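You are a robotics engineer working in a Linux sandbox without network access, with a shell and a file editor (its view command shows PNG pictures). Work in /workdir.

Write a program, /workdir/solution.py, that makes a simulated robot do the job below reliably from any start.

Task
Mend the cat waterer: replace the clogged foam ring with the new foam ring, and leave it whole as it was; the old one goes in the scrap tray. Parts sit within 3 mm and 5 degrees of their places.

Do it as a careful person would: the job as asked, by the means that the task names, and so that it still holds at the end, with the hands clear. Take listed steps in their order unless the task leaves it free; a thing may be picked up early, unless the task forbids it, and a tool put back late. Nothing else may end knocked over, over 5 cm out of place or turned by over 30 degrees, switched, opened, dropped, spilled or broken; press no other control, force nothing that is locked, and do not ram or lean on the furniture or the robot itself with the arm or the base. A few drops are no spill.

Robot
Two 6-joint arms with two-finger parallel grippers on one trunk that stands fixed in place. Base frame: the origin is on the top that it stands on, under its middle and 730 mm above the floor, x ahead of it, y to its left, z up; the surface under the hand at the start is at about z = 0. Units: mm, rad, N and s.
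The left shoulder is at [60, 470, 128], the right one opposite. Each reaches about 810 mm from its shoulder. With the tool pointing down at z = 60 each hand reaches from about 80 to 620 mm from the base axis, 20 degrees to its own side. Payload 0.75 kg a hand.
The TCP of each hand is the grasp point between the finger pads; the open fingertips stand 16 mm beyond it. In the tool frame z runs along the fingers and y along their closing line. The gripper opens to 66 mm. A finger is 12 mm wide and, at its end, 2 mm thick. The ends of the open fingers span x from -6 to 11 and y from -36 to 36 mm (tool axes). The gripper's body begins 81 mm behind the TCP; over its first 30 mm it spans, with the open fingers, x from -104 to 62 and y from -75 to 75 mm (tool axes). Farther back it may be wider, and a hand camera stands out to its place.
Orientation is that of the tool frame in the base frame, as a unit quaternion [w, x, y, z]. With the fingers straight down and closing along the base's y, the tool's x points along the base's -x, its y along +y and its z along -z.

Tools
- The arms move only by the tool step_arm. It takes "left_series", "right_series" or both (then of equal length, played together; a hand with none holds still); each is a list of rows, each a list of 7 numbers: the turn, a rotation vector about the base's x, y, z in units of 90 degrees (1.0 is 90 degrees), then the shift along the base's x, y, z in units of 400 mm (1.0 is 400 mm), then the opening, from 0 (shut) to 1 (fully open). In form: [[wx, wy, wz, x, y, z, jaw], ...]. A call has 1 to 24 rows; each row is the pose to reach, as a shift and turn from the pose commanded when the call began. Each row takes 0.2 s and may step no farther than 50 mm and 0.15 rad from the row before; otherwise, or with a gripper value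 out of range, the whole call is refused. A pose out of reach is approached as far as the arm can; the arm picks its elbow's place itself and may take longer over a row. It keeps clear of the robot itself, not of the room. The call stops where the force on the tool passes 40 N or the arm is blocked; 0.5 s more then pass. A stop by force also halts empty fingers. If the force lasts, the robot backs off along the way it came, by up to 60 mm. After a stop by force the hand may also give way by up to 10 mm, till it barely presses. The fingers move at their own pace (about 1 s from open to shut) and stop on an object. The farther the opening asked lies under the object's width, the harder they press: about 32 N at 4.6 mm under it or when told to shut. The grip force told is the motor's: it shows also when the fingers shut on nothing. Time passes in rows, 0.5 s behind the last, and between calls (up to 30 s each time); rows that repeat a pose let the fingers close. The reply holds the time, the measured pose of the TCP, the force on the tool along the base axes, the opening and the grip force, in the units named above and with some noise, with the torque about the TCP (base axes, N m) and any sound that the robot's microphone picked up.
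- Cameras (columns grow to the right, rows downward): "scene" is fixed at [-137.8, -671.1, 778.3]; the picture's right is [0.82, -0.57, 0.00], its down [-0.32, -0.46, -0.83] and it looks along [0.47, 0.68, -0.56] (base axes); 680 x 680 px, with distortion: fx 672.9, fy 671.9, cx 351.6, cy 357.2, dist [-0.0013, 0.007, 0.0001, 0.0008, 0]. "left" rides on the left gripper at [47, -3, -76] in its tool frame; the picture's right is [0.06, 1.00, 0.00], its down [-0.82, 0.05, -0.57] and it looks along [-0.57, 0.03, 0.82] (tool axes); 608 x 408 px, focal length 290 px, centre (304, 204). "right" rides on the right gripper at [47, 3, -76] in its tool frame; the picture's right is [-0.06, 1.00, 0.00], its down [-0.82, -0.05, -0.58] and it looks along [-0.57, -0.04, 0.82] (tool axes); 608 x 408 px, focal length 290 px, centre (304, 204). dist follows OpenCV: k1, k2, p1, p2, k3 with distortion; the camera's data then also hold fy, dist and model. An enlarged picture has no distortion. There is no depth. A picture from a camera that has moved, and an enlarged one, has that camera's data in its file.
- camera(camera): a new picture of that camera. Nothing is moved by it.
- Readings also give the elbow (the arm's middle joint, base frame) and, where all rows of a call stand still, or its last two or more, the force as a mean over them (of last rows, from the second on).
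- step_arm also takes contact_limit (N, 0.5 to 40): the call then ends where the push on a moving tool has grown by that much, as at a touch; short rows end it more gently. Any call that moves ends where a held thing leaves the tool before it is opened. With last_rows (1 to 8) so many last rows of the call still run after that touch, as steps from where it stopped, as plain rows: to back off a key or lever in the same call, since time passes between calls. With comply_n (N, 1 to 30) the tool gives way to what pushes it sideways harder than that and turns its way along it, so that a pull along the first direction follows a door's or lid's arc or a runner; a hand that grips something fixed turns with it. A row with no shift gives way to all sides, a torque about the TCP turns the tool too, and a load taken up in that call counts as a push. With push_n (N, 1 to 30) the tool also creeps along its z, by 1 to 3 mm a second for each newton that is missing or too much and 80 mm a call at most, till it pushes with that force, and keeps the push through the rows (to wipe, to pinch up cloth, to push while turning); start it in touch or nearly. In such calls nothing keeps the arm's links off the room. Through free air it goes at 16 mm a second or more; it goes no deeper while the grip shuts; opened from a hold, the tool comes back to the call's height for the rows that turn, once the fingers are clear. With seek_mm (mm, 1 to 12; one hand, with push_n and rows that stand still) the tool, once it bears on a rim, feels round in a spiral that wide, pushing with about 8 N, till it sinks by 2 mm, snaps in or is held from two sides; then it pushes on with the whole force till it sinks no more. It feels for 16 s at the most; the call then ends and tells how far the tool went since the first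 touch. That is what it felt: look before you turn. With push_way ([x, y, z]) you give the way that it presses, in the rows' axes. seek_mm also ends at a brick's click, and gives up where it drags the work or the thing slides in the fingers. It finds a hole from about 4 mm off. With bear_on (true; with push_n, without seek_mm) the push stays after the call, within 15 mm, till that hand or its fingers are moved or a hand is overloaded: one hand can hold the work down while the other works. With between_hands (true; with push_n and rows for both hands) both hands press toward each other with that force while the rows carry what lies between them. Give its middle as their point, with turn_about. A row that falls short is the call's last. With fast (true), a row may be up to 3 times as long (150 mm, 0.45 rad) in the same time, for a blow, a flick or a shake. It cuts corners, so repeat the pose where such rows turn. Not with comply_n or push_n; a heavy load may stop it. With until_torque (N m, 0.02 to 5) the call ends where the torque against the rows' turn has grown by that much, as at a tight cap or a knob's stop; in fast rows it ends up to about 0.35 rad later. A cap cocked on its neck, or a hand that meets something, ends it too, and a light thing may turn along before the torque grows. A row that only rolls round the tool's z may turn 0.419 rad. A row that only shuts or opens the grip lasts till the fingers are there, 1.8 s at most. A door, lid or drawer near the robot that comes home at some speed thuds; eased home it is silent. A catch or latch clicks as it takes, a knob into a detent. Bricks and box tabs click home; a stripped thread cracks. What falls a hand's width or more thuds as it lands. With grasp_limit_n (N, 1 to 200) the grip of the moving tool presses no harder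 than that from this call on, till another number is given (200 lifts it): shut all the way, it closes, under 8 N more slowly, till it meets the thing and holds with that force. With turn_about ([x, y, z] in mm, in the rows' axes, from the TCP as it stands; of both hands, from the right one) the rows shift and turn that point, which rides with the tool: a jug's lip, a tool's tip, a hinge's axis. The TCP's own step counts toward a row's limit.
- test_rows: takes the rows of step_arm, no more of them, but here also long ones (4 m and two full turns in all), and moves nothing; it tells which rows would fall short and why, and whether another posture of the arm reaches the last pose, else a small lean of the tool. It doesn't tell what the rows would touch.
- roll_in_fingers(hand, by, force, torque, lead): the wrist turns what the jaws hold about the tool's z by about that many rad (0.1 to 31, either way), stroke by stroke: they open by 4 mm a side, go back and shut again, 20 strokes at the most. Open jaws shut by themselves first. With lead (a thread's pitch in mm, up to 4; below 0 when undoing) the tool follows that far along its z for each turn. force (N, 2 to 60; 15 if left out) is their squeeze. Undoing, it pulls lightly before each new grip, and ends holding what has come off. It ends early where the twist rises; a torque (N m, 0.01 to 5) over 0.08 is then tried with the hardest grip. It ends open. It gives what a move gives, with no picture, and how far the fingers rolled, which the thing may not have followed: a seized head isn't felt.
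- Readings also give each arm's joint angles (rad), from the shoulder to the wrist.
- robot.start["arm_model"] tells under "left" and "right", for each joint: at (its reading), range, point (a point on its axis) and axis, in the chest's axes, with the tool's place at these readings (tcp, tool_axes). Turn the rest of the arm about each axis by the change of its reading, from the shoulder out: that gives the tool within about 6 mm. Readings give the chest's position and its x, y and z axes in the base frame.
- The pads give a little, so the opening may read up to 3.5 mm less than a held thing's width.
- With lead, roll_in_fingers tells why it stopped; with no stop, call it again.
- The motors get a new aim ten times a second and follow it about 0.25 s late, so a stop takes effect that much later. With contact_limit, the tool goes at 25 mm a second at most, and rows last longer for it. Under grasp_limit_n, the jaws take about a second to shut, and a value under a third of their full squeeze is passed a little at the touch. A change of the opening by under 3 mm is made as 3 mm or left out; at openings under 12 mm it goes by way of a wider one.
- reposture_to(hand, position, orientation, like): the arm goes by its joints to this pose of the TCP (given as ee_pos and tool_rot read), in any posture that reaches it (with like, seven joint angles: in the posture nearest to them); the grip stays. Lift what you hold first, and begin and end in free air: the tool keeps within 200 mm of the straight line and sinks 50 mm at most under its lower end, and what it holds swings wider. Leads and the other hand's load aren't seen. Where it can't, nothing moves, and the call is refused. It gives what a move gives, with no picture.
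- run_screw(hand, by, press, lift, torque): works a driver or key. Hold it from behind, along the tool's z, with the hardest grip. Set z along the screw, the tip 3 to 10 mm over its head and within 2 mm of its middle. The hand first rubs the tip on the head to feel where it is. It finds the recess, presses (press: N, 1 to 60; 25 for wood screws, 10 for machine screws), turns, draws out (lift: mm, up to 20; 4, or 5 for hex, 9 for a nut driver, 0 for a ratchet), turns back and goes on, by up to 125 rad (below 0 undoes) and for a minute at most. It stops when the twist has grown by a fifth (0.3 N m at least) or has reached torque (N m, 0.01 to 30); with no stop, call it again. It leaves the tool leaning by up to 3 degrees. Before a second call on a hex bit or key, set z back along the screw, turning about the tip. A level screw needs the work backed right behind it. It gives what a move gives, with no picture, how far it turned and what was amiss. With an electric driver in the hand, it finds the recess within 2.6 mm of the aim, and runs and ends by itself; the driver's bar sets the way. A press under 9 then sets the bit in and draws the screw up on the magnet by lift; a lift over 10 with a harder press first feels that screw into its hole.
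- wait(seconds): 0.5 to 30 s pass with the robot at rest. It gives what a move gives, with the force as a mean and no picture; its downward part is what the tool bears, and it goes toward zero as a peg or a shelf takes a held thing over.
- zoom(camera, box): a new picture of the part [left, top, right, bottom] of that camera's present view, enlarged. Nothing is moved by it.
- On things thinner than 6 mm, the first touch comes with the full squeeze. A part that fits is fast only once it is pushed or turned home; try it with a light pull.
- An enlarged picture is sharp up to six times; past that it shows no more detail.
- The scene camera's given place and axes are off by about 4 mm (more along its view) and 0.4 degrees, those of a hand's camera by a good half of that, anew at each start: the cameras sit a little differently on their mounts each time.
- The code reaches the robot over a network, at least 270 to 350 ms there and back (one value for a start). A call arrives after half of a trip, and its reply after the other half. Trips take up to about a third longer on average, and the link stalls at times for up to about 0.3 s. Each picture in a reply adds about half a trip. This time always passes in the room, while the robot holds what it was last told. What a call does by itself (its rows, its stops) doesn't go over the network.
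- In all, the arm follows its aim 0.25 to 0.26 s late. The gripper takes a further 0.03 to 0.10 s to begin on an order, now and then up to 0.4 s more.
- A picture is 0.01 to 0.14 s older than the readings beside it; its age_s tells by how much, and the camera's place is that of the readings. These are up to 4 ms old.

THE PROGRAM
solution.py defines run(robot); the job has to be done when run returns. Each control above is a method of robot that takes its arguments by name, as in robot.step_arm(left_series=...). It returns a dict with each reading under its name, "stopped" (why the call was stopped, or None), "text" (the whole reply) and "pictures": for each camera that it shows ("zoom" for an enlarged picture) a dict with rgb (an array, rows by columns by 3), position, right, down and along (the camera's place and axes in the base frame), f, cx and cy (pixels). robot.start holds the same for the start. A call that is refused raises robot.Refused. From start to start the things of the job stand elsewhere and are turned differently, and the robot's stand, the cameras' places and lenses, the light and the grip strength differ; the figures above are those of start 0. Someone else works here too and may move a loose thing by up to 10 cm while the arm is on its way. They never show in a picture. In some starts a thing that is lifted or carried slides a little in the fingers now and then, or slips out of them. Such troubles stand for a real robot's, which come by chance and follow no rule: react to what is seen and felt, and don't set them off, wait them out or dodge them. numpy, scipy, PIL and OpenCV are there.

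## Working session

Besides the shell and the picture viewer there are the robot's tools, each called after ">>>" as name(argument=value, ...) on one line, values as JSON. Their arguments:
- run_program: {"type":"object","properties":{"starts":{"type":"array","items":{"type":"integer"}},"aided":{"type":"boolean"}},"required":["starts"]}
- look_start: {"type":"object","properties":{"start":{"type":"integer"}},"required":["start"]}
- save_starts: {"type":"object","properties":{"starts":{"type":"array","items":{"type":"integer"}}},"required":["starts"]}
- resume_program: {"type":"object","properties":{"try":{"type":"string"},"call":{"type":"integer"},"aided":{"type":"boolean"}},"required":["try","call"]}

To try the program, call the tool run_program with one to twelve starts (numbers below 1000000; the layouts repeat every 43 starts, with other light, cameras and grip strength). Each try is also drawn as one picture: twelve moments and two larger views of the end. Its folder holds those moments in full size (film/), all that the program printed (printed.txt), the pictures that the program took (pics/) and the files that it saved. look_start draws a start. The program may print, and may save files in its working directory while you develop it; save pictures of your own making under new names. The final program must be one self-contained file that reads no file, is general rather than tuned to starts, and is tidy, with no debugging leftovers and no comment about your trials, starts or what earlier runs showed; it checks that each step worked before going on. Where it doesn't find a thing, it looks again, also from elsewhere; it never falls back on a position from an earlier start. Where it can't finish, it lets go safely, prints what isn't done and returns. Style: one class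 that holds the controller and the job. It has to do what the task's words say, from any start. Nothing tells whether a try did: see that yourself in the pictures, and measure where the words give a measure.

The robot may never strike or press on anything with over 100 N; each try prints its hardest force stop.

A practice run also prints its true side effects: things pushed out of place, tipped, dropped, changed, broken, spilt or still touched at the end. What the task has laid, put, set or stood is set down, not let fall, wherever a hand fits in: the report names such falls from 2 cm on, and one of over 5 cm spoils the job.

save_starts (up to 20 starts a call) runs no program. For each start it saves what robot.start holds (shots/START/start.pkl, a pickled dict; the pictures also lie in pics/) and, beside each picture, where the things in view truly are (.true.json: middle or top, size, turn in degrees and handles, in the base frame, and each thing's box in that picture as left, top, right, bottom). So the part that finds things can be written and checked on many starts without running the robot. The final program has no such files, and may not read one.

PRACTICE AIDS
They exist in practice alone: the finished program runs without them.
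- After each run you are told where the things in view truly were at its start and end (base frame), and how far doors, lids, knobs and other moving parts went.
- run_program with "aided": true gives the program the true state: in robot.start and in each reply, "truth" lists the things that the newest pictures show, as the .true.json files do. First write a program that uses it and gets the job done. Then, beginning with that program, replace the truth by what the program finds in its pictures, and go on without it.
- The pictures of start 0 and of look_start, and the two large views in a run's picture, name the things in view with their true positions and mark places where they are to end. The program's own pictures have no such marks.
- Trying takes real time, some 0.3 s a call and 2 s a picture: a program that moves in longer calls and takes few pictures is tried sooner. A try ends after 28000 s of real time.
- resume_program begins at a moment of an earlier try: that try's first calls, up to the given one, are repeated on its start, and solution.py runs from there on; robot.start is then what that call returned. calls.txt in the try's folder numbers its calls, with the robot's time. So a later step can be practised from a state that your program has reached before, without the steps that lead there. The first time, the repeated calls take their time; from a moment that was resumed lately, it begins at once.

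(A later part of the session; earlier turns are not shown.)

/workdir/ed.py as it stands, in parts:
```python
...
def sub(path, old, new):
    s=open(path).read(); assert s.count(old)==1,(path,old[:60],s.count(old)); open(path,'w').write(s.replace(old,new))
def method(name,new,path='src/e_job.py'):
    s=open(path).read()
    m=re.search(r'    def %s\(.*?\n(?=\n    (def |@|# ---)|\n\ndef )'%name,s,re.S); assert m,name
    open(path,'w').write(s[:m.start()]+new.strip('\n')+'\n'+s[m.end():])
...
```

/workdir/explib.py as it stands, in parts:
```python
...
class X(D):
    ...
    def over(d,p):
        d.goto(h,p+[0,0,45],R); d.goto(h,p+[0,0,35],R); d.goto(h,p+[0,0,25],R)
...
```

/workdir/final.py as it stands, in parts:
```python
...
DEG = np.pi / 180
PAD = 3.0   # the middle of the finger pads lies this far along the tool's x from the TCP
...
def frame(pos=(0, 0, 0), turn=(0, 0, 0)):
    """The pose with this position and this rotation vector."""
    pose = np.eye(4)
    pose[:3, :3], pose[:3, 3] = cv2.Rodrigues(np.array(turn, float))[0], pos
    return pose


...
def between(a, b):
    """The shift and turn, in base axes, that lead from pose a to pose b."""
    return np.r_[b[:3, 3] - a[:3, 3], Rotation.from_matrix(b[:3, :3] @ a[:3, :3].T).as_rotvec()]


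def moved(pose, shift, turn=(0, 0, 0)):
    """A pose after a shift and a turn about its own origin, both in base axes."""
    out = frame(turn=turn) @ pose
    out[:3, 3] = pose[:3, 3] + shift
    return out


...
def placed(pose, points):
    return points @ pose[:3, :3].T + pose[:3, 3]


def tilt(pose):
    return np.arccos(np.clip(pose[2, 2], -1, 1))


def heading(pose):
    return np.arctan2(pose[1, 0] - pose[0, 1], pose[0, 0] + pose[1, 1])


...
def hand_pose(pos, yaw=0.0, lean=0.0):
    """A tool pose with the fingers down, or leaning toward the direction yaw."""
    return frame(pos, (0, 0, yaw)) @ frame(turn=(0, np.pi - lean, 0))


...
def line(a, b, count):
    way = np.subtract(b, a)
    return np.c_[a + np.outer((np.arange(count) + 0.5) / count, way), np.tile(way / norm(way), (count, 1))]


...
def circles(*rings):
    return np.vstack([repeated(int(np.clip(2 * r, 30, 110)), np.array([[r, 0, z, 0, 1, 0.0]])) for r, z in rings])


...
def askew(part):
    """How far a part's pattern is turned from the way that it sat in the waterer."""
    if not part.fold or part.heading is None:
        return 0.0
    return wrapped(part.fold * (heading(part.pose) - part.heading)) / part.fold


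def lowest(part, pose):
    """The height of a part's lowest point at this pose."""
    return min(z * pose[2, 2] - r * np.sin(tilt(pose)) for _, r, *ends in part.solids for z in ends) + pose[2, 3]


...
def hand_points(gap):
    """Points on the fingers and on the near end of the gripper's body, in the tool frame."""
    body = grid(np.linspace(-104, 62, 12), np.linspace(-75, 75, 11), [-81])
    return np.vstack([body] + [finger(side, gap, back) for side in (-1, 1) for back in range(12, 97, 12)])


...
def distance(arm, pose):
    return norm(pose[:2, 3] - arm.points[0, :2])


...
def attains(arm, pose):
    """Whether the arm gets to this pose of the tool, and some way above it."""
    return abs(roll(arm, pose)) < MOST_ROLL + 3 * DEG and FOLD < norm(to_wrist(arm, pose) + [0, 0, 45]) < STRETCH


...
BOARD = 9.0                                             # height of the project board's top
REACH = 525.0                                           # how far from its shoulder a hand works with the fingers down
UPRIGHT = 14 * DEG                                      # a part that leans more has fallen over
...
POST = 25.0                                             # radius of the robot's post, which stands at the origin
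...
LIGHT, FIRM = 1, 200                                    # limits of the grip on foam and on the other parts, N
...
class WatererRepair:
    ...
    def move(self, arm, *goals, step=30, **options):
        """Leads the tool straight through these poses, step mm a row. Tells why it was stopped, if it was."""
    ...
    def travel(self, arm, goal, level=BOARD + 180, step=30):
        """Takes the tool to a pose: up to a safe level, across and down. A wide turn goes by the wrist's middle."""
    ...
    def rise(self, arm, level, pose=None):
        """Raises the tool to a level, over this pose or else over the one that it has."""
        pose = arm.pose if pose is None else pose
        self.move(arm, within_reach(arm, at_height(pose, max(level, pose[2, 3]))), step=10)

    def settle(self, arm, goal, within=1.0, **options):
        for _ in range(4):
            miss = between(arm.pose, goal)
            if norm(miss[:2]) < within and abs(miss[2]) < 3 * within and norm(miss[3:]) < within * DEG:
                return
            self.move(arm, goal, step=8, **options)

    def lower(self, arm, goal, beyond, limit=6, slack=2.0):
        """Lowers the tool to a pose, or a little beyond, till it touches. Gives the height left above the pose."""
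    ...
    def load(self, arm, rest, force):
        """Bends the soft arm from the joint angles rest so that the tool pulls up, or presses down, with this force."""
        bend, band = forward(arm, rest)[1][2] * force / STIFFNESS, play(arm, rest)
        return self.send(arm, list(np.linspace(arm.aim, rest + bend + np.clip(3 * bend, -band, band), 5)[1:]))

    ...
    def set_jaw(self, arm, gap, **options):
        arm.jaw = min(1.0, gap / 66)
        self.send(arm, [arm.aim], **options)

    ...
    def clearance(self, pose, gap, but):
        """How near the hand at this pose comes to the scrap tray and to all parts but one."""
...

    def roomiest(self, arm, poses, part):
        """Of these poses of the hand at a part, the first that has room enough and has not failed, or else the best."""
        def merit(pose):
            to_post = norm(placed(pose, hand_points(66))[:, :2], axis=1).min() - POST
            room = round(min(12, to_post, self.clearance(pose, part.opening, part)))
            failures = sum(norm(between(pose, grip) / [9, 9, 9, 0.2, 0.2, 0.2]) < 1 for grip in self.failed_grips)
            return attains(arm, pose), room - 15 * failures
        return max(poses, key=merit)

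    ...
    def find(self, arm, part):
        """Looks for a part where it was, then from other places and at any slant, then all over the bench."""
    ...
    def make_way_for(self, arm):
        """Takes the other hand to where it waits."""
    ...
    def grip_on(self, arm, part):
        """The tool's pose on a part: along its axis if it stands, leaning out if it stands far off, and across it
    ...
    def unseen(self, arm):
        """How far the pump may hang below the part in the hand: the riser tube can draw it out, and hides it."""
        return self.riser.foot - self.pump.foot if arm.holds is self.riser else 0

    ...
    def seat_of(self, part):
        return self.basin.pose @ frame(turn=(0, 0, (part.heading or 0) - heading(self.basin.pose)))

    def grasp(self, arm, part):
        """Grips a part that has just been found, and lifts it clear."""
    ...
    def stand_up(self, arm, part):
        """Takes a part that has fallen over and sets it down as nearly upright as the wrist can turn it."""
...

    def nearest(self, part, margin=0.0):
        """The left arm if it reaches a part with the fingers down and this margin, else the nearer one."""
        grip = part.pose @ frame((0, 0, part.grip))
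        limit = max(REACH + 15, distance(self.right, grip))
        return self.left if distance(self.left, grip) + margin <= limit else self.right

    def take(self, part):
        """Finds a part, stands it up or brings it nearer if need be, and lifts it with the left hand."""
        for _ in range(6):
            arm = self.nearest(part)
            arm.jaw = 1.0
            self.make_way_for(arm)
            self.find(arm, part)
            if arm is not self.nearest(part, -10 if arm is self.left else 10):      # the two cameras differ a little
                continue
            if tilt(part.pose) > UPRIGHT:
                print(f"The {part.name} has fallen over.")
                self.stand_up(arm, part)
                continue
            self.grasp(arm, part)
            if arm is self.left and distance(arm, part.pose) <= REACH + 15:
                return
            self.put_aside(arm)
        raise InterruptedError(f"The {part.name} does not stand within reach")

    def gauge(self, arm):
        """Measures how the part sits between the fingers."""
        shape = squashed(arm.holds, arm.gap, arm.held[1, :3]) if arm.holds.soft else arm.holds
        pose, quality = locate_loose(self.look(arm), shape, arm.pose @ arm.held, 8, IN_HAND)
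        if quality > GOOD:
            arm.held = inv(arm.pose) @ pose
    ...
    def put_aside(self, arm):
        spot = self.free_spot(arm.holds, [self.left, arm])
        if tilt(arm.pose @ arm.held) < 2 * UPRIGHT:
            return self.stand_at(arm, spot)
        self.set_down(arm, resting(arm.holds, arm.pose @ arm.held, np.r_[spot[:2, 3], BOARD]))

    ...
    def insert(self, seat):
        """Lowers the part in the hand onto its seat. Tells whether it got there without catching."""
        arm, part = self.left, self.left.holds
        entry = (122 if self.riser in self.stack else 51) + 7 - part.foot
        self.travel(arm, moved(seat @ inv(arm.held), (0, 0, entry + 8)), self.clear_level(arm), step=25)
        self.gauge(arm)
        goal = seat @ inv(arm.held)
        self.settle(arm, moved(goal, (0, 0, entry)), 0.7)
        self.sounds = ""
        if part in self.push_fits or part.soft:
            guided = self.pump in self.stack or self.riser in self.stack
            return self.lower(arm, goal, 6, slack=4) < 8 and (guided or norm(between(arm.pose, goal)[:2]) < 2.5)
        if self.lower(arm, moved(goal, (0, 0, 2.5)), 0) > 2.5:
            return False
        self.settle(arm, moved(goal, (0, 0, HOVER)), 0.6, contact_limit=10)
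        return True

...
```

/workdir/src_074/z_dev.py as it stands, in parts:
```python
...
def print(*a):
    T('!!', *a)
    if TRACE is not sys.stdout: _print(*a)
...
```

```bash
cd /workdir && cat src/b_parts.py src/a_base.py
```

```text
# ---------------------------------------------------------------- the parts
# Heights count from the basin's foot with the waterer whole, so a part in its place has the basin's pose.
# Edges are rows of a point and a direction; solids are rings (r0, r1, z0, z1); walls are (r, z0, z1).

COLOURS = {"pink": (335, 28, 0.10), "green": (145, 35, 0.16),       # hue, width, least saturation
           "brown": (42, 30, 0.18), "blue": (212, 22, 0.40), "red": (357, 16, 0.45)}


def line(a, b, count):
    way = np.subtract(b, a)
    return np.c_[a + np.outer((np.arange(count) + 0.5) / count, way), np.tile(way / norm(way), (count, 1))]


def repeated(count, edges):
    turns = [frame(turn=(0, 0, 2 * np.pi * i / count)) for i in range(count)]
    return np.vstack([np.c_[placed(t, edges[:, :3]), placed(t, edges[:, 3:])] for t in turns])


def circles(*rings):
    return np.vstack([repeated(int(np.clip(2 * r, 30, 110)), np.array([[r, 0, z, 0, 1, 0.0]])) for r, z in rings])


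def bars(count, r0, r1, z, inner, outer):
    return repeated(count, np.vstack([line((r0, s * inner, z), (r1, s * outer, z), 3) for s in (-0.5, 0.5)]))


def petals(z):
    a = np.linspace(-1.7, 1.7, 11)
    return repeated(8, np.c_[17.9 + 8.6 * np.cos(a), 7.1 * np.sin(a), 0 * a + z, -1.2 * np.sin(a), np.cos(a), 0 * a])


def tint(name, r, z):
    return name, circles((r, z))[::3, :3]


def make_part(name, edges, solids, **more):
    """Besides its shape, a part has the height of its foot and top and the room that it takes with the hand round
    it. The grip on it has a height, a turn and a width, and the fingers come at it with a given opening.
    Slants are the angles, in degrees, at which it may lie after a fall. Heading is its turn in the waterer."""
    plain = dict(pattern=np.zeros((0, 6)), fold=0, walls=[], tints=[], room=50, twist=0, opening=66, soft=False,
                 slants=(15, 30, 45), pose=None, heading=None)
    return SimpleNamespace(name=name, edges=edges, solids=solids, **{**plain, **more})


def make_ring(name, colour):
    return make_part(name, circles((27.6, 37.2), (19.4, 37.8), (27.6, 7.7), (19.5, 8)), [(19.5, 27.7, 6, 37.7)],
                     walls=[(27.7, 7, 37)], tints=[tint(colour, 24, 26)], foot=6, top=38, grip=34, width=51, soft=True,
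                     slants=(22, 45, 68, 90))


def make_parts():
    basin = make_part(
        "basin", circles((83.9, 68.7), (78.5, 69.3), (77.1, 49.8), (69.3, 49.8), (69.3, 12.5), (63.4, 6.5), (78, 4.5)),
        [(78.7, 83.2, 50, 69), (69.3, 78, 0, 50), (0, 69.3, 0, 6)], foot=0, top=70, room=88, grip=0)
    pump = make_part(
        "pump", circles((16.8, 38.7), (18.5, 7.0)), [(0, 18.5, 6, 36.5), (0, 16.8, 36, 38.7)], walls=[(18.7, 8, 35)],
        foot=6, top=49, grip=34, width=37.4, opening=58, slants=(25, 55, 90))
    riser = make_part(
        "riser tube", circles((25.8, 41.7), (6.8, 121.3), (4.8, 121.5)), [(0, 26, 39, 42), (0, 7.5, 42, 121.5)],
        walls=[(7.9, 48, 118)], foot=39, top=122, grip=108, width=14.5, opening=36, slants=(20, 40, 60, 80, 102))
    tray = make_part(
        "filter tray", circles((75.8, 61.3), (71.3, 61.1), (71.3, 53.4), (14.4, 85.2), (8.8, 85.2)),
        [(9, 14.4, 53, 85.2), (71.5, 75.8, 50, 61), (9, 75.5, 50, 53.4)], pattern=bars(18, 30, 63, 53.4, 2.3, 2.3),
        fold=18, tints=[tint("green", 72, 57)], foot=50, top=86, room=77, grip=82, width=30, opening=52)
    carbon = make_part(
        "carbon filter", circles((68.7, 60.3), (61.5, 60.3), (29.9, 60.3), (20.7, 80.7), (16.7, 81.6)),
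        [(16.7, 20.7, 60.3, 81.6), (16.7, 68.7, 54, 60.3)], pattern=bars(6, 33.5, 60, 60.3, 8.1, 14.2),
        fold=6, foot=54, top=82, room=68, grip=84, width=40.7, opening=62)
    lid = make_part(
        "steel top", circles((86, 77.4), (85.6, 71), (81.7, 77.7), (78.1, 72.9), (28.5, 73.5), (25.2, 99.2),
                             (21.5, 99.5)),
        [(21.5, 26, 74, 99.5), (81.7, 86, 70, 77.4), (21.5, 86, 70, 73)], pattern=bars(24, 62, 74, 73.3, 2.3, 2.3),
        walls=[(26.6, 78, 97)], fold=24, foot=64, top=100, room=87, grip=96, width=53.5)
    flower = make_part(
        "flower spout", circles((9.8, 132.5), (14.3, 107)), [(0, 25, 125, 129.6), (0, 14.3, 108, 125)],
        pattern=np.vstack([petals(125), petals(129.6)]), walls=[(14.3, 107, 123)], tints=[tint("pink", 18, 128)],
        fold=8, foot=108, top=136, grip=132, width=50, twist=67.5 * DEG, slants=(30, 57, 90, 125, 165))
    old, new = make_ring("clogged foam ring", "brown"), make_ring("new foam ring", "blue")
    return basin, pump, old, new, riser, tray, carbon, lid, flower


def joined(parts):
    """These parts in their places as one shape, with the colours of the top one and the pattern of the top disc."""
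    disc = max(reversed(parts), key=lambda part: part.fold > 0 and part.room > 60)
    return make_part("waterer", np.vstack([part.edges for part in parts]), sum((part.solids for part in parts), []),
                     walls=sum((part.walls for part in parts), []), tints=parts[-1].tints,
                     pattern=disc.pattern, fold=disc.fold)


def squashed(ring, gap, across):
    """A foam ring between fingers that close along the direction across."""
    scale = np.eye(3) - max(0, 1 - gap / 55) * np.outer(across, across)
    return make_part(ring.name, ring.edges @ np.kron(np.eye(2), scale), ring.solids, tints=ring.tints)


def middle_of(shape):
    return frame((0, 0, shape.edges[:, 2].mean()))


def askew(part):
    """How far a part's pattern is turned from the way that it sat in the waterer."""
    if not part.fold or part.heading is None:
        return 0.0
    return wrapped(part.fold * (heading(part.pose) - part.heading)) / part.fold


def lowest(part, pose):
    """The height of a part's lowest point at this pose."""
    return min(z * pose[2, 2] - r * np.sin(tilt(pose)) for _, r, *ends in part.solids for z in ends) + pose[2, 3]


def resting(part, pose, place):
    """This pose shifted till the part's middle is over a place and its lowest point at the height of that."""
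    middle = placed(pose, np.array([0, 0, (part.foot + part.top) / 2]))
    return moved(pose, place - np.r_[middle[:2], lowest(part, pose)])


def stood(part, pose, floor):
    """The pose of a part that stands upright on a floor, below its middle at this pose."""
    middle = placed(pose, np.array([0, 0, (part.foot + part.top) / 2]))
    return frame((*middle[:2], floor - part.foot), (0, 0, heading(pose)))


def finger(side, gap, length):
    """Corners of a finger's end and of its cross-section some way back, in the tool frame."""
    return np.array([[PAD + x * (4.6 + 0.19 * back), side * (gap / 2 + out * (4.2 + 0.44 * back)), 16 - back]
                     for back in (0, length) for x, out in ((-1, 0), (1, 0), (1, 1), (-1, 1))])


def hand_points(gap):
    """Points on the fingers and on the near end of the gripper's body, in the tool frame."""
    body = grid(np.linspace(-104, 62, 12), np.linspace(-75, 75, 11), [-81])
    return np.vstack([body] + [finger(side, gap, back) for side in (-1, 1) for back in range(12, 97, 12)])


def fingertips(gap):
    ends = [finger(side, gap, 20) for side in (-1, 1)]
    return make_part("fingertips", np.vstack([line(c[a], c[b], 8) for c in ends
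                                              for a, b in ((0, 1), (0, 4), (2, 6))]), [])


import contextlib
import itertools
from types import SimpleNamespace

import cv2
import numpy as np
from numpy.linalg import inv, norm
from scipy.optimize import least_squares
from scipy.spatial.transform import Rotation

DEG = np.pi / 180
PAD = 3.0   # the middle of the finger pads lies this far along the tool's x from the TCP


# ---------------------------------------------------------------- poses (4 x 4 matrices)

def frame(pos=(0, 0, 0), turn=(0, 0, 0)):
    """The pose with this position and this rotation vector."""
    pose = np.eye(4)
    pose[:3, :3], pose[:3, 3] = cv2.Rodrigues(np.array(turn, float))[0], pos
    return pose


def frame_of_axes(pos, axes):
    """The pose with this position and these x, y and z axes."""
    return frame(pos, Rotation.from_matrix(np.transpose(axes)).as_rotvec())


def between(a, b):
    """The shift and turn, in base axes, that lead from pose a to pose b."""
    return np.r_[b[:3, 3] - a[:3, 3], Rotation.from_matrix(b[:3, :3] @ a[:3, :3].T).as_rotvec()]


def moved(pose, shift, turn=(0, 0, 0)):
    """A pose after a shift and a turn about its own origin, both in base axes."""
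    out = frame(turn=turn) @ pose
    out[:3, 3] = pose[:3, 3] + shift
    return out


def at_height(pose, z):
    return moved(pose, (0, 0, z - pose[2, 3]))


def placed(pose, points):
    return points @ pose[:3, :3].T + pose[:3, 3]


def tilt(pose):
    return np.arccos(np.clip(pose[2, 2], -1, 1))


def heading(pose):
    return np.arctan2(pose[1, 0] - pose[0, 1], pose[0, 0] + pose[1, 1])


def wrapped(angle):
    return (angle + np.pi) % (2 * np.pi) - np.pi


def hand_pose(pos, yaw=0.0, lean=0.0):
    """A tool pose with the fingers down, or leaning toward the direction yaw."""
    return frame(pos, (0, 0, yaw)) @ frame(turn=(0, np.pi - lean, 0))


def grid(*axes):
    return np.stack(np.meshgrid(*axes, indexing="ij"), -1).reshape(-1, len(axes))


def span(reach, step):
    count = int(np.ceil(reach / step))
    return np.linspace(-reach, reach, 2 * count + 1)
```

```bash
cd /workdir && cat src/z_dev.py; cat build.sh ed.py tr.sh
```

```text
# ================================================================ development harness (not part of the final file)
import pickle, sys, traceback, json, time
np.set_printoptions(precision=1, suppress=True, linewidth=220)
TRACE = open('trace.txt', 'w') if not globals().get('OFFLINE') else sys.stdout
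_print = print
def T(*a): _print(*a, file=TRACE, flush=True)
def print(*a):
    T('!!', *a)
    if TRACE is not sys.stdout: _print(*a)
class Break(BaseException): pass
class Tape:
    brk = False
    """Logs every call; first replays the calls of an earlier run from its log."""
    def __init__(s, robot, replay=None, upto=0):
        s.r, s.log, s.n, s.upto, s.truth, s.last = robot, [], 0, upto, {}, None
        s.Refused = getattr(robot, 'Refused', KeyError)
        s.old = pickle.load(open(f'/workdir/runs/{replay}/log.pkl', 'rb')) if replay else None
        s.start = s.keep('start', {}, s.thaw(s.old[0][2]) if replay else dict(robot.start))
    def thaw(s, r):
        r = dict(r); r['pictures'] = {k: {**p, 'rgb': cv2.imdecode(p['png'], 1)} for k, p in r.get('pictures', {}).items()}; return r
    def keep(s, name, kw, r):
        o = dict(r); o['pictures'] = {k: {**{a: b for a, b in p.items() if a != 'rgb'}, 'png': p['png'] if 'png' in p else cv2.imencode('.png', np.asarray(p['rgb'], np.uint8))[1]} for k, p in (r.get('pictures') or {}).items()}
        s.log.append((name, kw, o))
        if 'left_ee_pos' in r: s.last = r
        if o['pictures']: s.truth = {t['name']: t for t in r.get('truth') or []}
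        return r
    def __getattr__(s, name):
        def call(**kw):
            if s.brk and s.n == s.upto: s.brk = False; raise Break()
            s.n += 1
            if s.old and s.n <= s.upto:
                if s.n >= len(s.old): raise SystemExit('end of log')
                assert s.old[s.n][0] == name, (s.n, s.old[s.n][0], name)
                return s.keep(name, s.old[s.n][1], s.thaw(s.old[s.n][2]))
            if s.r is None: raise SystemExit('end of replay')
            return s.keep(name, kw, getattr(s.r, name)(**kw))
        return call
    def save(s): pickle.dump(s.log, open('log.pkl', 'wb'))
def instrument(job, tape):
    g = globals(); depth = [0]
    def where(): return '/'.join(f.name for f in traceback.extract_stack() if f.name in vars(WatererRepair) and f.name not in ('mend', 'send', 'attempt'))
    send = job.send
    def traced(arm, aims, **kw):
        try: return send(arm, aims, **kw)
        finally:
            r = tape.last; extra = [l for l in r['text'].split('\n') if not l.startswith(('left_', 'right_', 'time', 'chest', 'stopped')) and 'joints allow' not in l]
            T(tape.n, arm.name[0].upper(), where(), arm.pose[:3, 3], 'F', r.get(arm.name + '_mean force') or r[arm.name + '_force'], 'gap', arm.gap, r[arm.name + '_grip_force'], (r['stopped'] or '').replace('stopped in ', '').replace('the force on the tool changed by as much as was asked', 'touch')[:60], *extra)
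    job.send = traced
    def wrap(name):
        f = g[name]
        def w(view, shape, *a, **k):
            depth[0] += 1
            try: pose, q = f(view, shape, *a, **k)
            finally: depth[0] -= 1
            if not depth[0]:
                t = next((t for n, t in tape.truth.items() if shape.name in n and 'leaflet' not in n), None); e = ''
                if t and 'centre' in t:
                    ref = next((p for p in job.parts if p.name == shape.name), job.basin)
                    e = 'err %s true yaw %s tilt %s' % (placed(pose, np.array([0, 0, (ref.foot + ref.top) / 2])) - t['centre'], t.get('yaw'), t.get('tilt'))
                T(tape.n, '  see', name, shape.name, pose[:3, 3], np.degrees([-pose[1, 2], pose[0, 2], heading(pose)]), 'q %.2f' % q, e)
                if g.get('SEEN') is not None: SEEN.append((tape.n, SimpleNamespace(**vars(view[0] if isinstance(view, list) else view)), shape, pose, q, a, k))
            return pose, q
        g[name] = w
    wrap('locate'); wrap('refine')
    lf = g['locate_fallen']
    def lf2(views, part, *a):
        depth[0] += 1
        try: out = lf(views, part, *a)
        finally: depth[0] -= 1
        t = next((t for n, t in tape.truth.items() if part.name in n), None)
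        T(tape.n, '  locate_fallen', part.name, [(placed(p, np.array([0, 0, (part.foot + part.top) / 2])), round(tilt(p) / DEG)) for p in out], t and (t['centre'], t.get('tilt')))
        return out
    g['locate_fallen'] = lf2
def dev(robot, replay=None, upto=0, body=None, after=None):
    tape = Tape(robot, replay, upto); job = WatererRepair(tape); instrument(job, tape); globals()['JOB'] = job
    tape.brk = bool(after)
    try:
        try: (body or WatererRepair.mend)(job)
        except Break: after(job, tape)
    except Exception: T(traceback.format_exc()[-1500:]); print(traceback.format_exc()[-120:])
    finally:
        if robot is not None: tape.save()
    for a in job.arms: T(a.name, 'skew', a.skew * 1e3, 'mount', a.mount)
    print('calls', tape.n, 'time', tape.last['time'])
    return job

def mishaps(plan):
    """plan: {(part name, nth lift): (dx, dy, height of lowest point or None, lean deg, yaw deg)}: the hand drops the part there"""
    def body(job):
        let_up, count = job.let_up, {}
        def hook():
            let_up()
            for arm in job.arms:
                part = arm.holds
                if part is None or not any(f.name == 'grasp' for f in traceback.extract_stack()): continue
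                count[part.name] = count.get(part.name, 0) + 1
                what = plan.get((part.name, count[part.name]))
                if not what: continue
                dx, dy, z, lean, yaw = what
                goal = moved(arm.pose, (dx, dy, 0))
                if lean: goal = hand_pose(goal[:3, 3], outward(arm, goal[:3, 3]) + yaw * DEG, lean * DEG)
                job.move(arm, goal)
                if z: job.move(arm, moved(goal, (0, 0, z - lowest(part, goal @ arm.held))), step=10)
                print('DROP', part.name, what)
                arm.holds = None; job.set_jaw(arm, 66); job.move(arm, moved(arm.pose, (0, 0, 60))); arm.holds = part; job.note_slip(arm)
        job.let_up = hook; job.mend()
    return body

def drops(count_of, salt=0):
    def body(job):
        rng = np.random.default_rng(salt + int(abs(sum(job.robot.start['left_ee_pos'] + job.robot.start['right_ee_pos'])) * 10)); let_up, count = job.let_up, {}
        pairs = [(p.name, n) for p in job.parts[4:] for n in (0, 1)] + [('clogged foam ring', 0), ('new foam ring', 1)]
        plan = {pairs[i]: rng.uniform(0, 1) for i in rng.choice(len(pairs), count_of, replace=False)}
        def hook():
            let_up(); arm = job.left; part = arm.holds; names = [f.name for f in traceback.extract_stack()]
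            if part is None or 'grasp' not in names or 'stand_up' in names: return
            f = plan.pop((part.name, int('put_on' in names)), None)
            if f is None: return
            to = job.basin.pose if 'put_on' in names else job.scrap if part is job.old_ring else job.free_spot(part, [arm])
            job.move(arm, moved(arm.pose, f * between(arm.pose, to)[:3] * [1, 1, 0]))
            print('DROP', part.name, 'on' if 'put_on' in names else 'off', between(job.basin.pose, arm.pose)[:2].round())
            arm.holds = None; job.set_jaw(arm, 66); job.move(arm, moved(arm.pose, (0, 0, 40))); arm.holds = part; job.note_slip(arm)
        job.let_up = hook; job.mend()
    return body
def resumed(robot, runs, body=None, steps=99):
    """replays an earlier whole try with its own code, then hands the state to the present code"""
    import io
    for r in runs:
        log = pickle.load(open(f"/workdir/runs/{r}/log.pkl", "rb"))
        ks = [k for k in range(1, len(log)) if abs(log[k][2].get("time", 0) - robot.start["time"]) < .15 and norm(np.subtract(log[k][2]["left_ee_pos"], robot.start["left_ee_pos"])) < 1]
        if ks: break
    g = {'OFFLINE': True}; done = [0]
    with contextlib.redirect_stdout(io.StringIO()):
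        exec(compile(open(f'/workdir/runs/{r}/solution.py').read(), 's', 'exec'), g); Old = g['Tape']; W = g['WatererRepair']; att = W.attempt
        class T2(Old):
            def __init__(s, robot, replay=None, upto=0): Old.__init__(s, None, r, ks[0])
            def save(s): pass
        def attempt(s, *a): att(s, *a); done[0] += 1
        g['Tape'], W.attempt = T2, attempt
        try: g['run'](SimpleNamespace(start=log[0][2]))
        except SystemExit: pass
    old = g['JOB']; T('resumed', r, ks[0], old.robot.n, 'steps done', done[0])
    def go(job):
        by = {p.name: p for p in job.parts}; job.robot.n = ks[0]; job.robot.old = None
        for p in old.parts: by[p.name].pose, by[p.name].heading = p.pose, p.heading
        if len(old.parts) < 9: job.note_pump()
        job.stack = [by[p.name] for p in old.stack]
        for a, b in zip(job.arms, old.arms): vars(a).update(vars(b)); a.holds = b.holds and by[b.holds.name]
        for k in ('scrap', 'clutter', 'bearing', 'sounds'): setattr(job, k, getattr(old, k))
        att, count = job.attempt, [0]
        def attempt(*a):
            count[0] += 1
            if done[0] < count[0] <= done[0] + steps: att(*a)
        job.attempt = attempt; (body or WatererRepair.mend)(job)
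    dev(robot, r, 0, go)
def sloppy(job):
    rng = np.random.default_rng(int(abs(sum(job.robot.start['left_ee_pos'])) * 10)); leave, done = job.leave_in, set()
    def hook(part):
        if part in job.discs and part.name not in done:
            done.add(part.name); a = rng.uniform(0, 6.3)
            job.move(job.left, moved(job.left.pose, (2.5 * np.cos(a), 2.5 * np.sin(a), 0), (0, 0, rng.choice([0, 0, 8, -8]) * DEG)), contact_limit=10)
        leave(part); print(part.name[:6], job.offset(part), round(askew(part) / DEG))
    job.leave_in = hook; job.mend()
#!/bin/bash
# usage: build.sh [final | 'python tail']
cd /workdir
cat src/a_base.py src/b_parts.py src/c_vision.py src/d_arm.py src/e_job.py > final.py
if [ "$1" = final ]; then cp final.py solution.py; else cat final.py src/z_dev.py > solution.py; echo "${1:-def run(robot): dev(robot)}" >> solution.py; fi
python3 -m py_compile solution.py
python3 chk.py
import re
def sub(path, old, new):
    s=open(path).read(); assert s.count(old)==1,(path,old[:60],s.count(old)); open(path,'w').write(s.replace(old,new))
def method(name,new,path='src/e_job.py'):
    s=open(path).read()
    m=re.search(r'    def %s\(.*?\n(?=\n    (def |@|# ---)|\n\ndef )'%name,s,re.S); assert m,name
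    open(path,'w').write(s[:m.start()]+new.strip('\n')+'\n'+s[m.end():])
def func(name,new,path):
    s=open(path).read()
    m=re.search(r'^def %s\(.*?\n(?=\n\n|\Z)'%name,s,re.S|re.M); assert m,name
    open(path,'w').write(s[:m.start()]+new.strip('\n')+'\n'+s[m.end():])
A,B,C,D,E=['src/'+n+'.py' for n in ('a_base','b_parts','c_vision','d_arm','e_job')]
#!/bin/bash
# tr.sh run from to : compact trace
awk -v a=${2:-0} -v b=${3:-99999} '{n=($1+0>0)?$1+0:n} n>=a && n<=b' /workdir/runs/$1*/trace.txt | grep -v '^  File\|^    [a-z~^]' | sed 's/take_off\///; s/true yaw/ty/; s/scrap_old_ring\///; s/put_on\///; s/  see locate/ see/; s/  see refine/ ref/; s/\/move / /; s/; the commanded.*//; s/ (\(left\|right\) hand)//; s/  */ /g; s/\[ /[/g' | cut -c1-170
```

```bash
cd /workdir && sed -n 460,490p src/e_job.py; cat runs/075_start144*/printed.txt | head -40; ./tr.sh 075_start144 150 215 | cut -c1-160
```

```text
    def clear_level(self, arm):
        """The height of the tool at which what it holds passes over everything."""
        hangs = arm.pose[2, 3] - lowest(arm.holds, arm.pose @ arm.held) + self.unseen(arm) / 2
        return BOARD + (136 if self.riser in self.stack else 100) + hangs

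    def close_on(self, arm, part):
        """Looks at a part again from right above, and shuts the fingers on it. Gives the pose of the grip."""
        for _ in range(3):
            before, grip = part.pose, self.grip_on(arm, part)
            hover = at_height(grip, self.above(part, 45)[2, 3])
            self.travel(arm, hover, max(arm.pose[2, 3], hover[2, 3]))
            if not self.sight(self.look(arm), part, 15):
                part.pose = before
                if len(self.failed_grips) < 2:      # else it only shows badly from here
                    raise InterruptedError(f"The {part.name} is no longer where it was")
            if norm(between(before, part.pose)[:3]) < 5:
                break
        goal, arm.jaw = self.grip_on(arm, part), part.opening / 66
        self.settle(arm, at_height(goal, hover[2, 3] - 16), 1.5)
        if self.lower(arm, goal, 0, limit=8) > 3:
            raise InterruptedError(f"The fingers met something on their way round the {part.name}")
        self.settle(arm, goal, 1.3)
        self.set_jaw(arm, 0, grasp_limit_n=LIGHT if part.soft else FIRM)
        if not -6 < part.width - arm.gap < (0.6 * part.width if part.soft or tilt(part.pose) > UPRIGHT else 6):
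            raise InterruptedError(f"The grip on the {part.name} failed")
        arm.holds, arm.held, arm.gripped = part, inv(arm.pose) @ part.pose, arm.gap
        return goal

    def unstack(self, part):
        """Notes that a part leaves the waterer, and how it is to be turned there."""
The riser tube has fallen over.
The fingers met something on their way round the riser tube.
The riser tube has fallen over.
The fingers met something on their way round the riser tube.
The riser tube has fallen over.
The fingers met something on their way round the riser tube.
The riser tube has fallen over.
The fingers met something on their way round the riser tube.
The riser tube has fallen over.
The fingers met something on their way round the riser tube.
The riser tube has fallen over.
The fingers met something on their way round the riser tube.
Stopped, since a step failed again and again. Not done: put on the riser tube; put on the filter tray; put on the carbon filter; put on the steel top; put on the flower spout; take the hands clear.
calls 284 time 642.7
150 R take/put_aside/stand_at/set_down/travel [133.9 -52.5 67.5] F [0.36, 0.25, 1.24] gap 49.8 1.9 
151 see new foam ring [131.6 -52.8 33.4] [0.1 -1. -1.6] q 0.73 
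152 R take/put_aside/stand_at/set_down [131.6 -50.3 45.4] F [-0.04, 0.5, 1.34] gap 49.8 1.7 
153 R take/put_aside/stand_at/set_down/lower [132.5 -50. 30. ] F [-0.06, 0.39, 1.29] gap 49.8 1.7 
154 R take/put_aside/stand_at/set_down/release/set_jaw [132.8 -50.4 28.8] F [-0.13, -0.42, 0.61] gap 65.8 0.1 
155 R take/put_aside/stand_at/set_down/release/rise [132.8 -49.8 85.3] F [-0.01, 0.22, -1.76] gap 65.8 0.2 
156 see new foam ring [130.6 -49.3 -6.9] [0.6 -0.1 -0.3] q 0.79 
157 R take/make_way_for/travel [307.1 -176.1 238. ] F [-2.18, -1.56, -1.55] gap 65.8 0.1 
158 L take/find/travel [90.2 -45.4 110. ] F [0.29, -0.7, 1.23] gap 65.9 0.0 
159 see new foam ring [130.8 -46.8 -7.1] [0.4 0.1 -0.1] q 0.84 
160 L take/grasp/close_on/travel [132.8 -46. 71.1] F [-0.15, -0.61, 1.04] gap 65.9 0.2 
161 see new foam ring [130.9 -47. -7.1] [0.4 -0.1 -0.5] q 0.82 
162 L take/grasp/close_on/settle [134.9 -46.8 55.5] F [0.31, -0.85, 1.1] gap 65.9 0.0 
163 L take/grasp/close_on/lower [131.6 -47.2 26.7] F [-0.01, -0.71, 1.36] gap 65.9 0.0 
164 L take/grasp/close_on/settle [134.5 -45.8 25.5] F [-0.96, 4.72, 0.0] gap 65.9 0.0 
165 L take/grasp/close_on/settle [133.2 -47.1 25.9] F [-0.53, 1.1, 0.13] gap 65.9 0.1 
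166 L take/grasp/close_on/set_jaw [133.5 -47.7 27.9] F [-0.6, 3.02, -0.09] gap 50.2 0.7 
167 L take/grasp/rise [134.5 -52.4 138.5] F [-0.11, 0.31, -2.12] gap 50.4 1.9 
168 L put_in/insert/travel [359.1 151.7 110.4] F [0.37, -0.59, 1.33] gap 50.4 1.6 
169 see new foam ring [356.6 150.9 74.6] [-1.1 0.3 -0.9] q 0.73 
170 L put_in/insert/settle [355. 150.1 96.6] F [0.27, -0.4, 1.61] gap 50.4 1.9 
171 L put_in/insert/settle [356.4 151.7 94.5] F [-2.94, 3.03, -0.13] gap 50.4 1.8 
172 L put_in/insert/settle [359.5 150.3 95.8] F [0.42, -0.64, -1.22] gap 50.4 1.9 
173 L put_in/insert/settle [358.2 151.9 97.6] F [2.23, -2.89, -0.74] gap 50.4 1.8 
174 L put_in/insert/lower [358.2 152.6 41.2] F [0.25, -0.3, 3.6] gap 50.4 1.3 
175 L put_in/leave_in/release/set_jaw [356.9 153. 37.6] F [0.55, -0.46, 1.7] gap 65.9 0.1 
176 L put_in/leave_in/release/rise [355.6 153. 90.4] F [0.5, -0.2, -2.43] gap 65.9 0.0 
177 L put_in/leave_in/find/travel [317.6 151.6 132. ] F [0.08, -0.23, 1.62] gap 65.9 0.0 
178 see waterer [356. 151.1 8.3] [0.1 -0.1 0.2] q 0.71 
178 ref waterer [356.1 151.2 8.2] [0.1 -0.1 0.3] q 0.71 
178 see new foam ring [355.5 152.5 8.7] [0.1 0.2 -0. ] q 0.83 
179 L take/find/travel [192. 54.5 198.6] F [-1.3, 4.28, -1.48] gap 65.9 0.0 
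180 see riser tube [236.3 71.6 -0. ] [0.8 -0.8 -2.6] q 0.15 
180 see riser tube [238. 76.6 -2.2] [5.7 -1.1 -2.4] q 0.22 
180 see riser tube [353. 159.8 2.6] [0.3 -0.1 -2.2] q 0.23 
180 see riser tube [345.2 146.4 17.6] [0.2 -0.7 -2.3] q 0.32 
181 L take/find/travel [160.5 51.9 280.3] F [-1.04, 4.3, -2.44] gap 65.9 0.1 
182 see riser tube [240.4 69.9 3.6] [0. 0. -2.2] q 0.19 
182 see riser tube [241.9 71.6 12.3] [2.2 -6.3 -2.2] q 0.23 
182 see riser tube [217.9 78.5 2.8] [0. -0.2 -2.5] q 0.21 
182 see riser tube [347.9 149.8 6.7] [0.2 6.9 -1.9] q 0.36 
183 L take/find/travel [161.2 133.3 265.5] F [0.58, -4.19, 2.06] gap 65.9 0.1 
184 see riser tube [238.8 68. 2.8] [0.3 -0. -2.2] q 0.06 
184 see riser tube [243. 70.9 0.9] [3.4 -2.4 -2.2] q 0.08 
184 see riser tube [307. 183.9 2.8] [0.2 -0.1 -2.3] q 0.24 
184 see riser tube [112.4 113.6 -12. ] [-0.5 2.5 -1.9] q 0.31 
185 L take/find/travel [158.4 -10.1 253.1] F [-1.07, 6.44, -3.51] gap 65.9 0.2 
186 see riser tube [231.7 64.6 2.3] [0.2 -0.2 -2.4] q 0.25 
186 see riser tube [235.9 67.4 -3.3] [0.8 -2.3 -2.3] q 0.27 
186 see riser tube [293.6 186.5 2.1] [0.3 0. -2.1] q 0.23 
186 see riser tube [235.1 67.6 -3.6] [0.9 -1.1 -2.2] q 0.30 
188 L take/find/travel [165.5 212.6 310.4] F [1.35, -2.85, 1.53] gap 65.9 0.1 
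189 see riser tube [233.4 66. 2.4] [0.3 -0.1 -2.2] q 0.12 
189 see riser tube [233.9 60.7 1. ] [-4. -0.6 -2.4] q 0.15 
189 see riser tube [267.7 113.6 2.6] [0.4 -0.2 -2.5] q 0.23 
189 see riser tube [285.8 97.7 -4.3] [-4.7 -8. -2.1] q 0.35 
189 locate_fallen riser tube [(array([249.2, 124.1, 42.3]), 78), (array([259.6, 148.6, 44.7]), 82)] None
190 L take/find/sight_fallen/travel [238.6 168.9 120.3] F [0.05, -0.35, 1.58] gap 65.9 0.1 
191 see riser tube [235.6 64.9 22.7] [-53.9 13. -8.1] q 0.64 
!! The riser tube has fallen over.
192 L take/stand_up/grasp/close_on/travel [252.5 135.7 93.5] F [0.08, -0.32, 1.2] gap 65.9 0.1 
193 see riser tube [235. 64.5 19.5] [-53.2 14.4 -9.4] q 0.57 
193 see riser tube [235.1 64.5 19.6] [-53.2 14.3 -13.2] q 0.60 
194 L take/stand_up/grasp/close_on/settle [258.7 138. 91.3] F [0.39, -10.42, 17.05] gap 47.8 1.7 
195 L take/stand_up/grasp/close_on/settle [259.9 159.1 73. ] F [1.5, -4.65, 15.62] gap 47.8 1.2 
196 L take/stand_up/grasp/close_on/settle [260.2 158.4 73.1] F [4.03, 2.75, -1.9] gap 45.1 1.8 
197 L take/stand_up/grasp/close_on/settle [257.6 151.5 76.2] F [2.73, 2.0, -3.48] gap 45.0 1.4 
198 L take/stand_up/grasp/close_on/lower [259.9 148.2 72.4] F [2.7, -2.0, 2.6] gap 40.6 2.2 row 5: touch
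199 L take/stand_up/grasp/close_on/lower [261.7 147.5 72.1] F [2.4, -2.2, 2.6] gap 36.5 1.6 row 2: touch
!! The fingers met something on their way round the riser tube.
200 L withdraw/set_jaw [261.9 147.4 72.2] F [0.84, -0.82, 0.7] gap 56.2 0.1 
201 L withdraw/rise [261. 147.8 185.3] F [0.09, 0.04, -1.89] gap 56.2 0.1 
202 R withdraw/set_jaw [307. -176.2 238.1] F [-0.76, -0.3, -0.72] gap 65.8 0.1 
203 R withdraw/rise [306.6 -175.9 238.3] F [0.96, 1.09, 0.12] gap 65.8 0.1 
204 L find/travel [314.9 151.4 132.7] F [0.22, -0.01, 1.41] gap 65.9 0.1 
205 see waterer [350.7 148.7 8.2] [0. -0.1 0.1] q 0.71 
205 ref waterer [350.7 148.7 8.2] [0.1 -0.1 0.2] q 0.71 
205 see new foam ring [350.5 150.1 8.7] [0.1 0.2 -0. ] q 0.81 
206 L take/find/travel [222. 165.4 142.7] F [0.13, -0.39, 1.54] gap 65.9 0.0 
207 see riser tube [236.5 64.8 21.7] [-54. 12.3 -7.8] q 0.71 
!! The riser tube has fallen over.
208 L take/stand_up/grasp/close_on/travel [259.7 168.4 103.6] F [-0.08, -0.7, 1.44] gap 65.9 0.1 
209 see riser tube [234.9 64.4 21.6] [-54.1 14.4 -9.5] q 0.69 
210 L take/stand_up/grasp/close_on/settle [257. 138.9 87.5] F [0.44, 3.95, 0.83] gap 45.4 0.4 
211 L take/stand_up/grasp/close_on/settle [256.3 137.5 88.2] F [2.53, 5.37, -0.78] gap 45.6 1.5 
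212 L take/stand_up/grasp/close_on/settle [255. 135.6 88.7] F [4.48, 3.09, 0.02] gap 45.6 1.3 
213 L take/stand_up/grasp/close_on/lower [256.5 132.6 81.7] F [0.6, -0.3, 0.2] gap 42.1 0.8 row 5: touch
214 L take/stand_up/grasp/close_on/lower [257.8 135. 82.4] F [2.3, 1.8, -0.9] gap 34.6 2.0 row 2: touch
!! The fingers met something on their way round the riser tube.
215 L withdraw/set_jaw [255.2 135.9 83.1] F [-0.82, 2.4, -0.58] gap 54.4 0.0 
```

```bash
cd /workdir && python3 - <<'E'
import json,glob
ys=[]
for d in sorted(glob.glob('shots/*'),key=lambda s:int(s.split('/')[1])):
    f=glob.glob(d+'/**/*scene*.true.json',recursive=True)
    if not f: continue
    t=json.load(open(f[0]))
    t=t if isinstance(t,list) else t.get('things',t)
    ys.append((d.split('/')[1],[(x['name'][:10],x.get('yaw')) for x in t if any(k in x['name'] for k in('flower','basin','waterer'))]))
print(ys[0]); print([ (a,[y for _,y in b][:2]) for a,b in ys])
E
grep -n "def locate_loose" -A28 src/c_vision.py; grep -n "def locate(" -A32 src/c_vision.py
```

```text
('0', [('flower spo', -90.0), ('waterer ba', -90.0)])
[('0', [-90.0, -90.0]), ('1', [-90.0, -90.0]), ('2', [-90.0, -90.0]), ('3', [-90.0, -90.0]), ('4', [-90.0, -90.0]), ('5', [-90.0, -90.0]), ('6', [-90.0, -90.0]), ('7', [-90.0, -90.0]), ('8', [-90.0, -90.0]), ('9', [-90.0, -90.0]), ('10', [-90.0, -90.0]), ('11', [-90.0, -90.0]), ('12', [-90.0, -90.0]), ('13', [-90.0, -90.0]), ('14', [-90.0, -90.0]), ('15', [-90.0, -90.0]), ('16', [-90.0, -90.0]), ('17', [-90.0, -90.0]), ('18', [-90.0, -90.0]), ('19', [-90.0, -90.0]), ('20', [-90.0, -90.0]), ('21', [-90.0, -90.0]), ('22', [-90.0, -90.0]), ('23', [-90.0, -90.0]), ('24', [-90.0, -90.0]), ('25', [-90.0, -90.0]), ('26', [-90.0, -90.0]), ('27', [-90.0, -90.0]), ('28', [-90.0, -90.0]), ('29',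 [-90.0, -90.0]), ('30', [-90.0, -90.0]), ('31', [-90.0, -90.0]), ('32', [-90.0, -90.0]), ('33', [-90.0, -90.0]), ('34', [-90.0, -90.0]), ('35', [-90.0, -90.0]), ('36', [-90.0, -90.0]), ('37', [-90.0, -90.0]), ('38', [-90.0, -90.0]), ('39', [-90.0, -90.0]), ('40', [-90.0, -90.0]), ('41', [-90.0, -90.0]), ('42', [-90.0, -90.0]), ('43', [-90.0, -90.0]), ('44', [-90.0, -90.0])]
204:def locate_loose(view, shape, guess, reach, spread, others=()):
205-    """Locates a shape that may also have tipped, or lie higher or lower than it should."""
206-    pose, quality = locate(view, shape, guess, reach, spread, others)
207-    if quality < 0.6:
208-        other, rival = locate(view, shape, guess, reach, TIPPED, others)
209-        if rival > quality + 0.08:
210-            return other, rival
211-    return pose, quality
212-
213-
214-def shown(view, shape, pose, others=()):
215-    """The share of a shape's outline that a view can show: not hidden by others, and not falling on itself."""
216-    edges = np.vstack([shape.edges, shape.pattern])
217-    pixels = project(view, placed(pose, outline(view, shape, pose, edges, others)[0]))
218-    cells = pixels[sample(view.free, pixels) > 0.5] * pixel_size(view, shape, pose) / 2
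219-    return len(np.unique(cells.round(), axis=0)) / len(outline(view, shape, pose, edges)[0])
220-
221-
222-def locate_fallen(views, part, places, known):
223-    """Searches several views for a part that may lie at any slant, within reach of one of these places and at about
224-    its height. Gives the likeliest poses."""
225-    views, others = [without(view, known) for view in views], [(other.solids, other.pose) for other in known]
226-
227-    def rate(view, guess, spread, reaches):
228-        pose, quality = refine([view], part, guess, spread, others, reaches)
229-        sunk = lowest(part, pose) < -8 - 1.5 * spread[2]
230-        return 0.0 if sunk else quality * np.sqrt(shown(view, part, pose, others)), pose
231-
232-    def apart(a, b):
179:def locate(view, shape, guess, reach, spread, others=()):
180-    """The pose of a shape within reach of a guess, and the share of its outline that the picture bears out."""
181-    middle = middle_of(shape)
182-
183-    def fit(pose, reaches):
184-        pose = align_pattern(view, shape, pose, others) if shape.fold else pose
185-        turn = frame(turn=(0, 0, heading(inv(guess) @ pose)))
186-        prior = moved(guess @ turn, between(guess @ middle, pose @ middle)[:3] * [1, 1, 0])
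187-        return refine([view], shape, pose, spread, others, reaches, prior)
188-    fits = [fit(pose, (5, 3, 2, 1.5)) for pose in best_of(scan(view, shape, guess, reach, spread[2], others), 3)]
189-    best, quality = max(fits + [(guess, 0.0)], key=lambda found: found[1])
190-    for _ in range(4):      # circles one within another mislead the fit, so it is also begun nearer, farther and tipped
191-        if not 0.2 < quality < 0.85:
192-            break
193-        ray, before = (best @ middle - view.pose)[:3, 3], quality
194-        tip = ray * [1, 1, 0] / norm(ray[:2]) * spread[4]
195-        nudges = [np.r_[ray * 0.02, 0, 0, 0], np.r_[0, 0, 0, np.cross(tip, [0, 0, 1])], np.r_[0, 0, 0, tip]]
196-        for nudge in [sign * nudge for nudge in nudges for sign in (-1, 1)] + [np.zeros(6)]:
197-            start = moved(best @ middle, nudge[:3], nudge[3:]) @ inv(middle)
198-            best, quality = max((best, quality), fit(start, (2.5, 2, 1.5)), key=lambda found: found[1])
199-        if quality < before + 0.01:
200-            break
201-    return best, quality
202-
203-
204-def locate_loose(view, shape, guess, reach, spread, others=()):
205-    """Locates a shape that may also have tipped, or lie higher or lower than it should."""
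206-    pose, quality = locate(view, shape, guess, reach, spread, others)
207-    if quality < 0.6:
208-        other, rival = locate(view, shape, guess, reach, TIPPED, others)
209-        if rival > quality + 0.08:
210-            return other, rival
211-    return pose, quality
```

```bash
cd /workdir && python3 - <<'E'
from ed import *
method('clear_level','''
    def clear_level(self, arm):
        """The height of the tool at which what it holds passes over everything."""
        hangs = arm.pose[2, 3] - lowest(arm.holds, arm.pose @ arm.held) + self.unseen(arm) / 2
        tops = [placed(part.pose, np.array([0, 0, part.top]))[2] for part in self.parts if part is not arm.holds]
        return max(BOARD + 85, *tops) + 15 + hangs
''')
method('roomiest','''
    def room(self, pose, part):
        """How near the hand comes to other things and to the robot's post when it grips a part at this pose."""
        to_post = norm(placed(pose, hand_points(66))[:, :2], axis=1).min() - POST
        return min(to_post, self.clearance(pose, part.opening, part))

    def roomiest(self, arm, poses, part):
        """Of these poses of the hand at a part, the first that has room enough and has not failed, or else the best."""
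        def merit(pose):
            failures = sum(norm(between(pose, grip) / [9, 9, 9, 0.2, 0.2, 0.2]) < 1 for grip in self.failed_grips)
            return attains(arm, pose), round(min(12, self.room(pose, part))) - 15 * failures
        return max(poses, key=merit)
''')
sub(E,'''    def nearest(self, part, margin=0.0):''','''    def is_hemmed_in(self, arm, part):
        """Whether a part lies on its side outside the waterer, with no room for the fingers beside it."""
        grip = self.grip_on(arm, part)
        outside = norm(between(grip, self.basin.pose)[:2]) > self.basin.room - 5
        return tilt(part.pose) > 50 * DEG and outside and (self.room(grip, part) < 2 or len(self.failed_grips) == 2)

    def draw_clear(self, arm, part):
        """Pinches the thick end of a lying part lengthwise, and draws it to where there is most room."""
        thick = placed(part.pose, np.array([0, 0, (part.foot + (42 if part is self.riser else part.top)) / 2]))
        yaws = np.arctan2(part.pose[1, 2], part.pose[0, 2]) + np.radians([90, -90])
        pinch = self.roomiest(arm, [hand_pose(thick + [0, 0, 27], yaw) @ frame((-PAD, 0, 0)) for yaw in yaws], part)
        grip = self.grip_on(arm, part)
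        way = max(circles((50, 0))[::5, :3],
                  key=lambda way: self.room(moved(grip, way), part) + self.room(moved(pinch, way / 2), part))
        self.travel(arm, moved(pinch, (0, 0, 70)))
        self.settle(arm, moved(pinch, (0, 0, 50)), 1.5)
        self.lower(arm, pinch, 0, limit=8)
        self.set_jaw(arm, 0, grasp_limit_n=LIGHT if part.soft else FIRM)
        self.move(arm, moved(arm.pose, way / 2 + [0, 0, 6]), moved(pinch, way), step=5, contact_limit=10)
        part.pose = moved(part.pose, between(pinch, arm.pose)[:3] * [1, 1, 0])
        self.set_jaw(arm, 66)
        self.rise(arm, BOARD + 130)

    def nearest(self, part, margin=0.0):''')
method('take','''
    def take(self, part):
        """Finds a part, stands it up or brings it nearer if need be, and lifts it with the left hand."""
        draws = 0
        for _ in range(8):
            arm = self.nearest(part)
            arm.jaw = 1.0
            self.make_way_for(arm)
            self.find(arm, part)
            if arm is not self.nearest(part, -10 if arm is self.left else 10):      # the two cameras differ a little
                continue
            if draws < 2 and self.is_hemmed_in(arm, part):
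                self.draw_clear(arm, part)
                draws += 1
            elif tilt(part.pose) > UPRIGHT:
                print(f"The {part.name} has fallen over.")
                self.stand_up(arm, part)
            else:
                self.grasp(arm, part)
                if arm is self.left and distance(arm, part.pose) <= REACH + 15:
                    return
                self.put_aside(arm)
        raise InterruptedError(f"The {part.name} does not stand within reach")
''')
sub(E,'''        if part in self.push_fits or part.soft:
            guided = self.pump in self.stack or self.riser in self.stack
            return self.lower(arm, goal, 6, slack=4) < 8 and (guided or norm(between(arm.pose, goal)[:2]) < 2.5)
''','''        if self.pump not in self.stack and self.riser not in self.stack:        # nothing leads it to the axis
            if self.lower(arm, moved(goal, (0, 0, 12)), 0) > 5:
                return False
            goal = self.seat_of(part) @ inv(arm.held)
            self.settle(arm, moved(goal, (0, 0, 8)), 0.7, contact_limit=10)
        if part in self.push_fits or part.soft:
            return self.lower(arm, goal, 6, slack=4) < 8
''')
method('unstack','''
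    def unstack(self, part):
        """Notes that a part leaves the waterer, and how it is to be turned there. A pull can jolt the discs round,
        so they go by the flower: in the whole waterer, a petal, a slot and a spoke are in line."""
        self.stack.remove(part)
        part.heading = heading(part.pose) - askew(part)
        for disc in self.discs if part is self.flower else ():
            disc.heading = part.heading + 90 * DEG
''')
E
./build.sh "def run(robot): resumed(robot, ['075_start144'])"; grep -n "^ *17[89]\b" runs/075_start144*/calls.txt | cut -c1-150; ls -d runs/075*
```

```text
178:178 378.6 s camera
179:179 382.0 s step_arm
runs/075_start137
runs/075_start138
runs/075_start139
runs/075_start140
runs/075_start141
runs/075_start142
runs/075_start143
runs/075_start144
runs/075_start145
runs/075_start146
runs/075_start147
runs/075_start148
```

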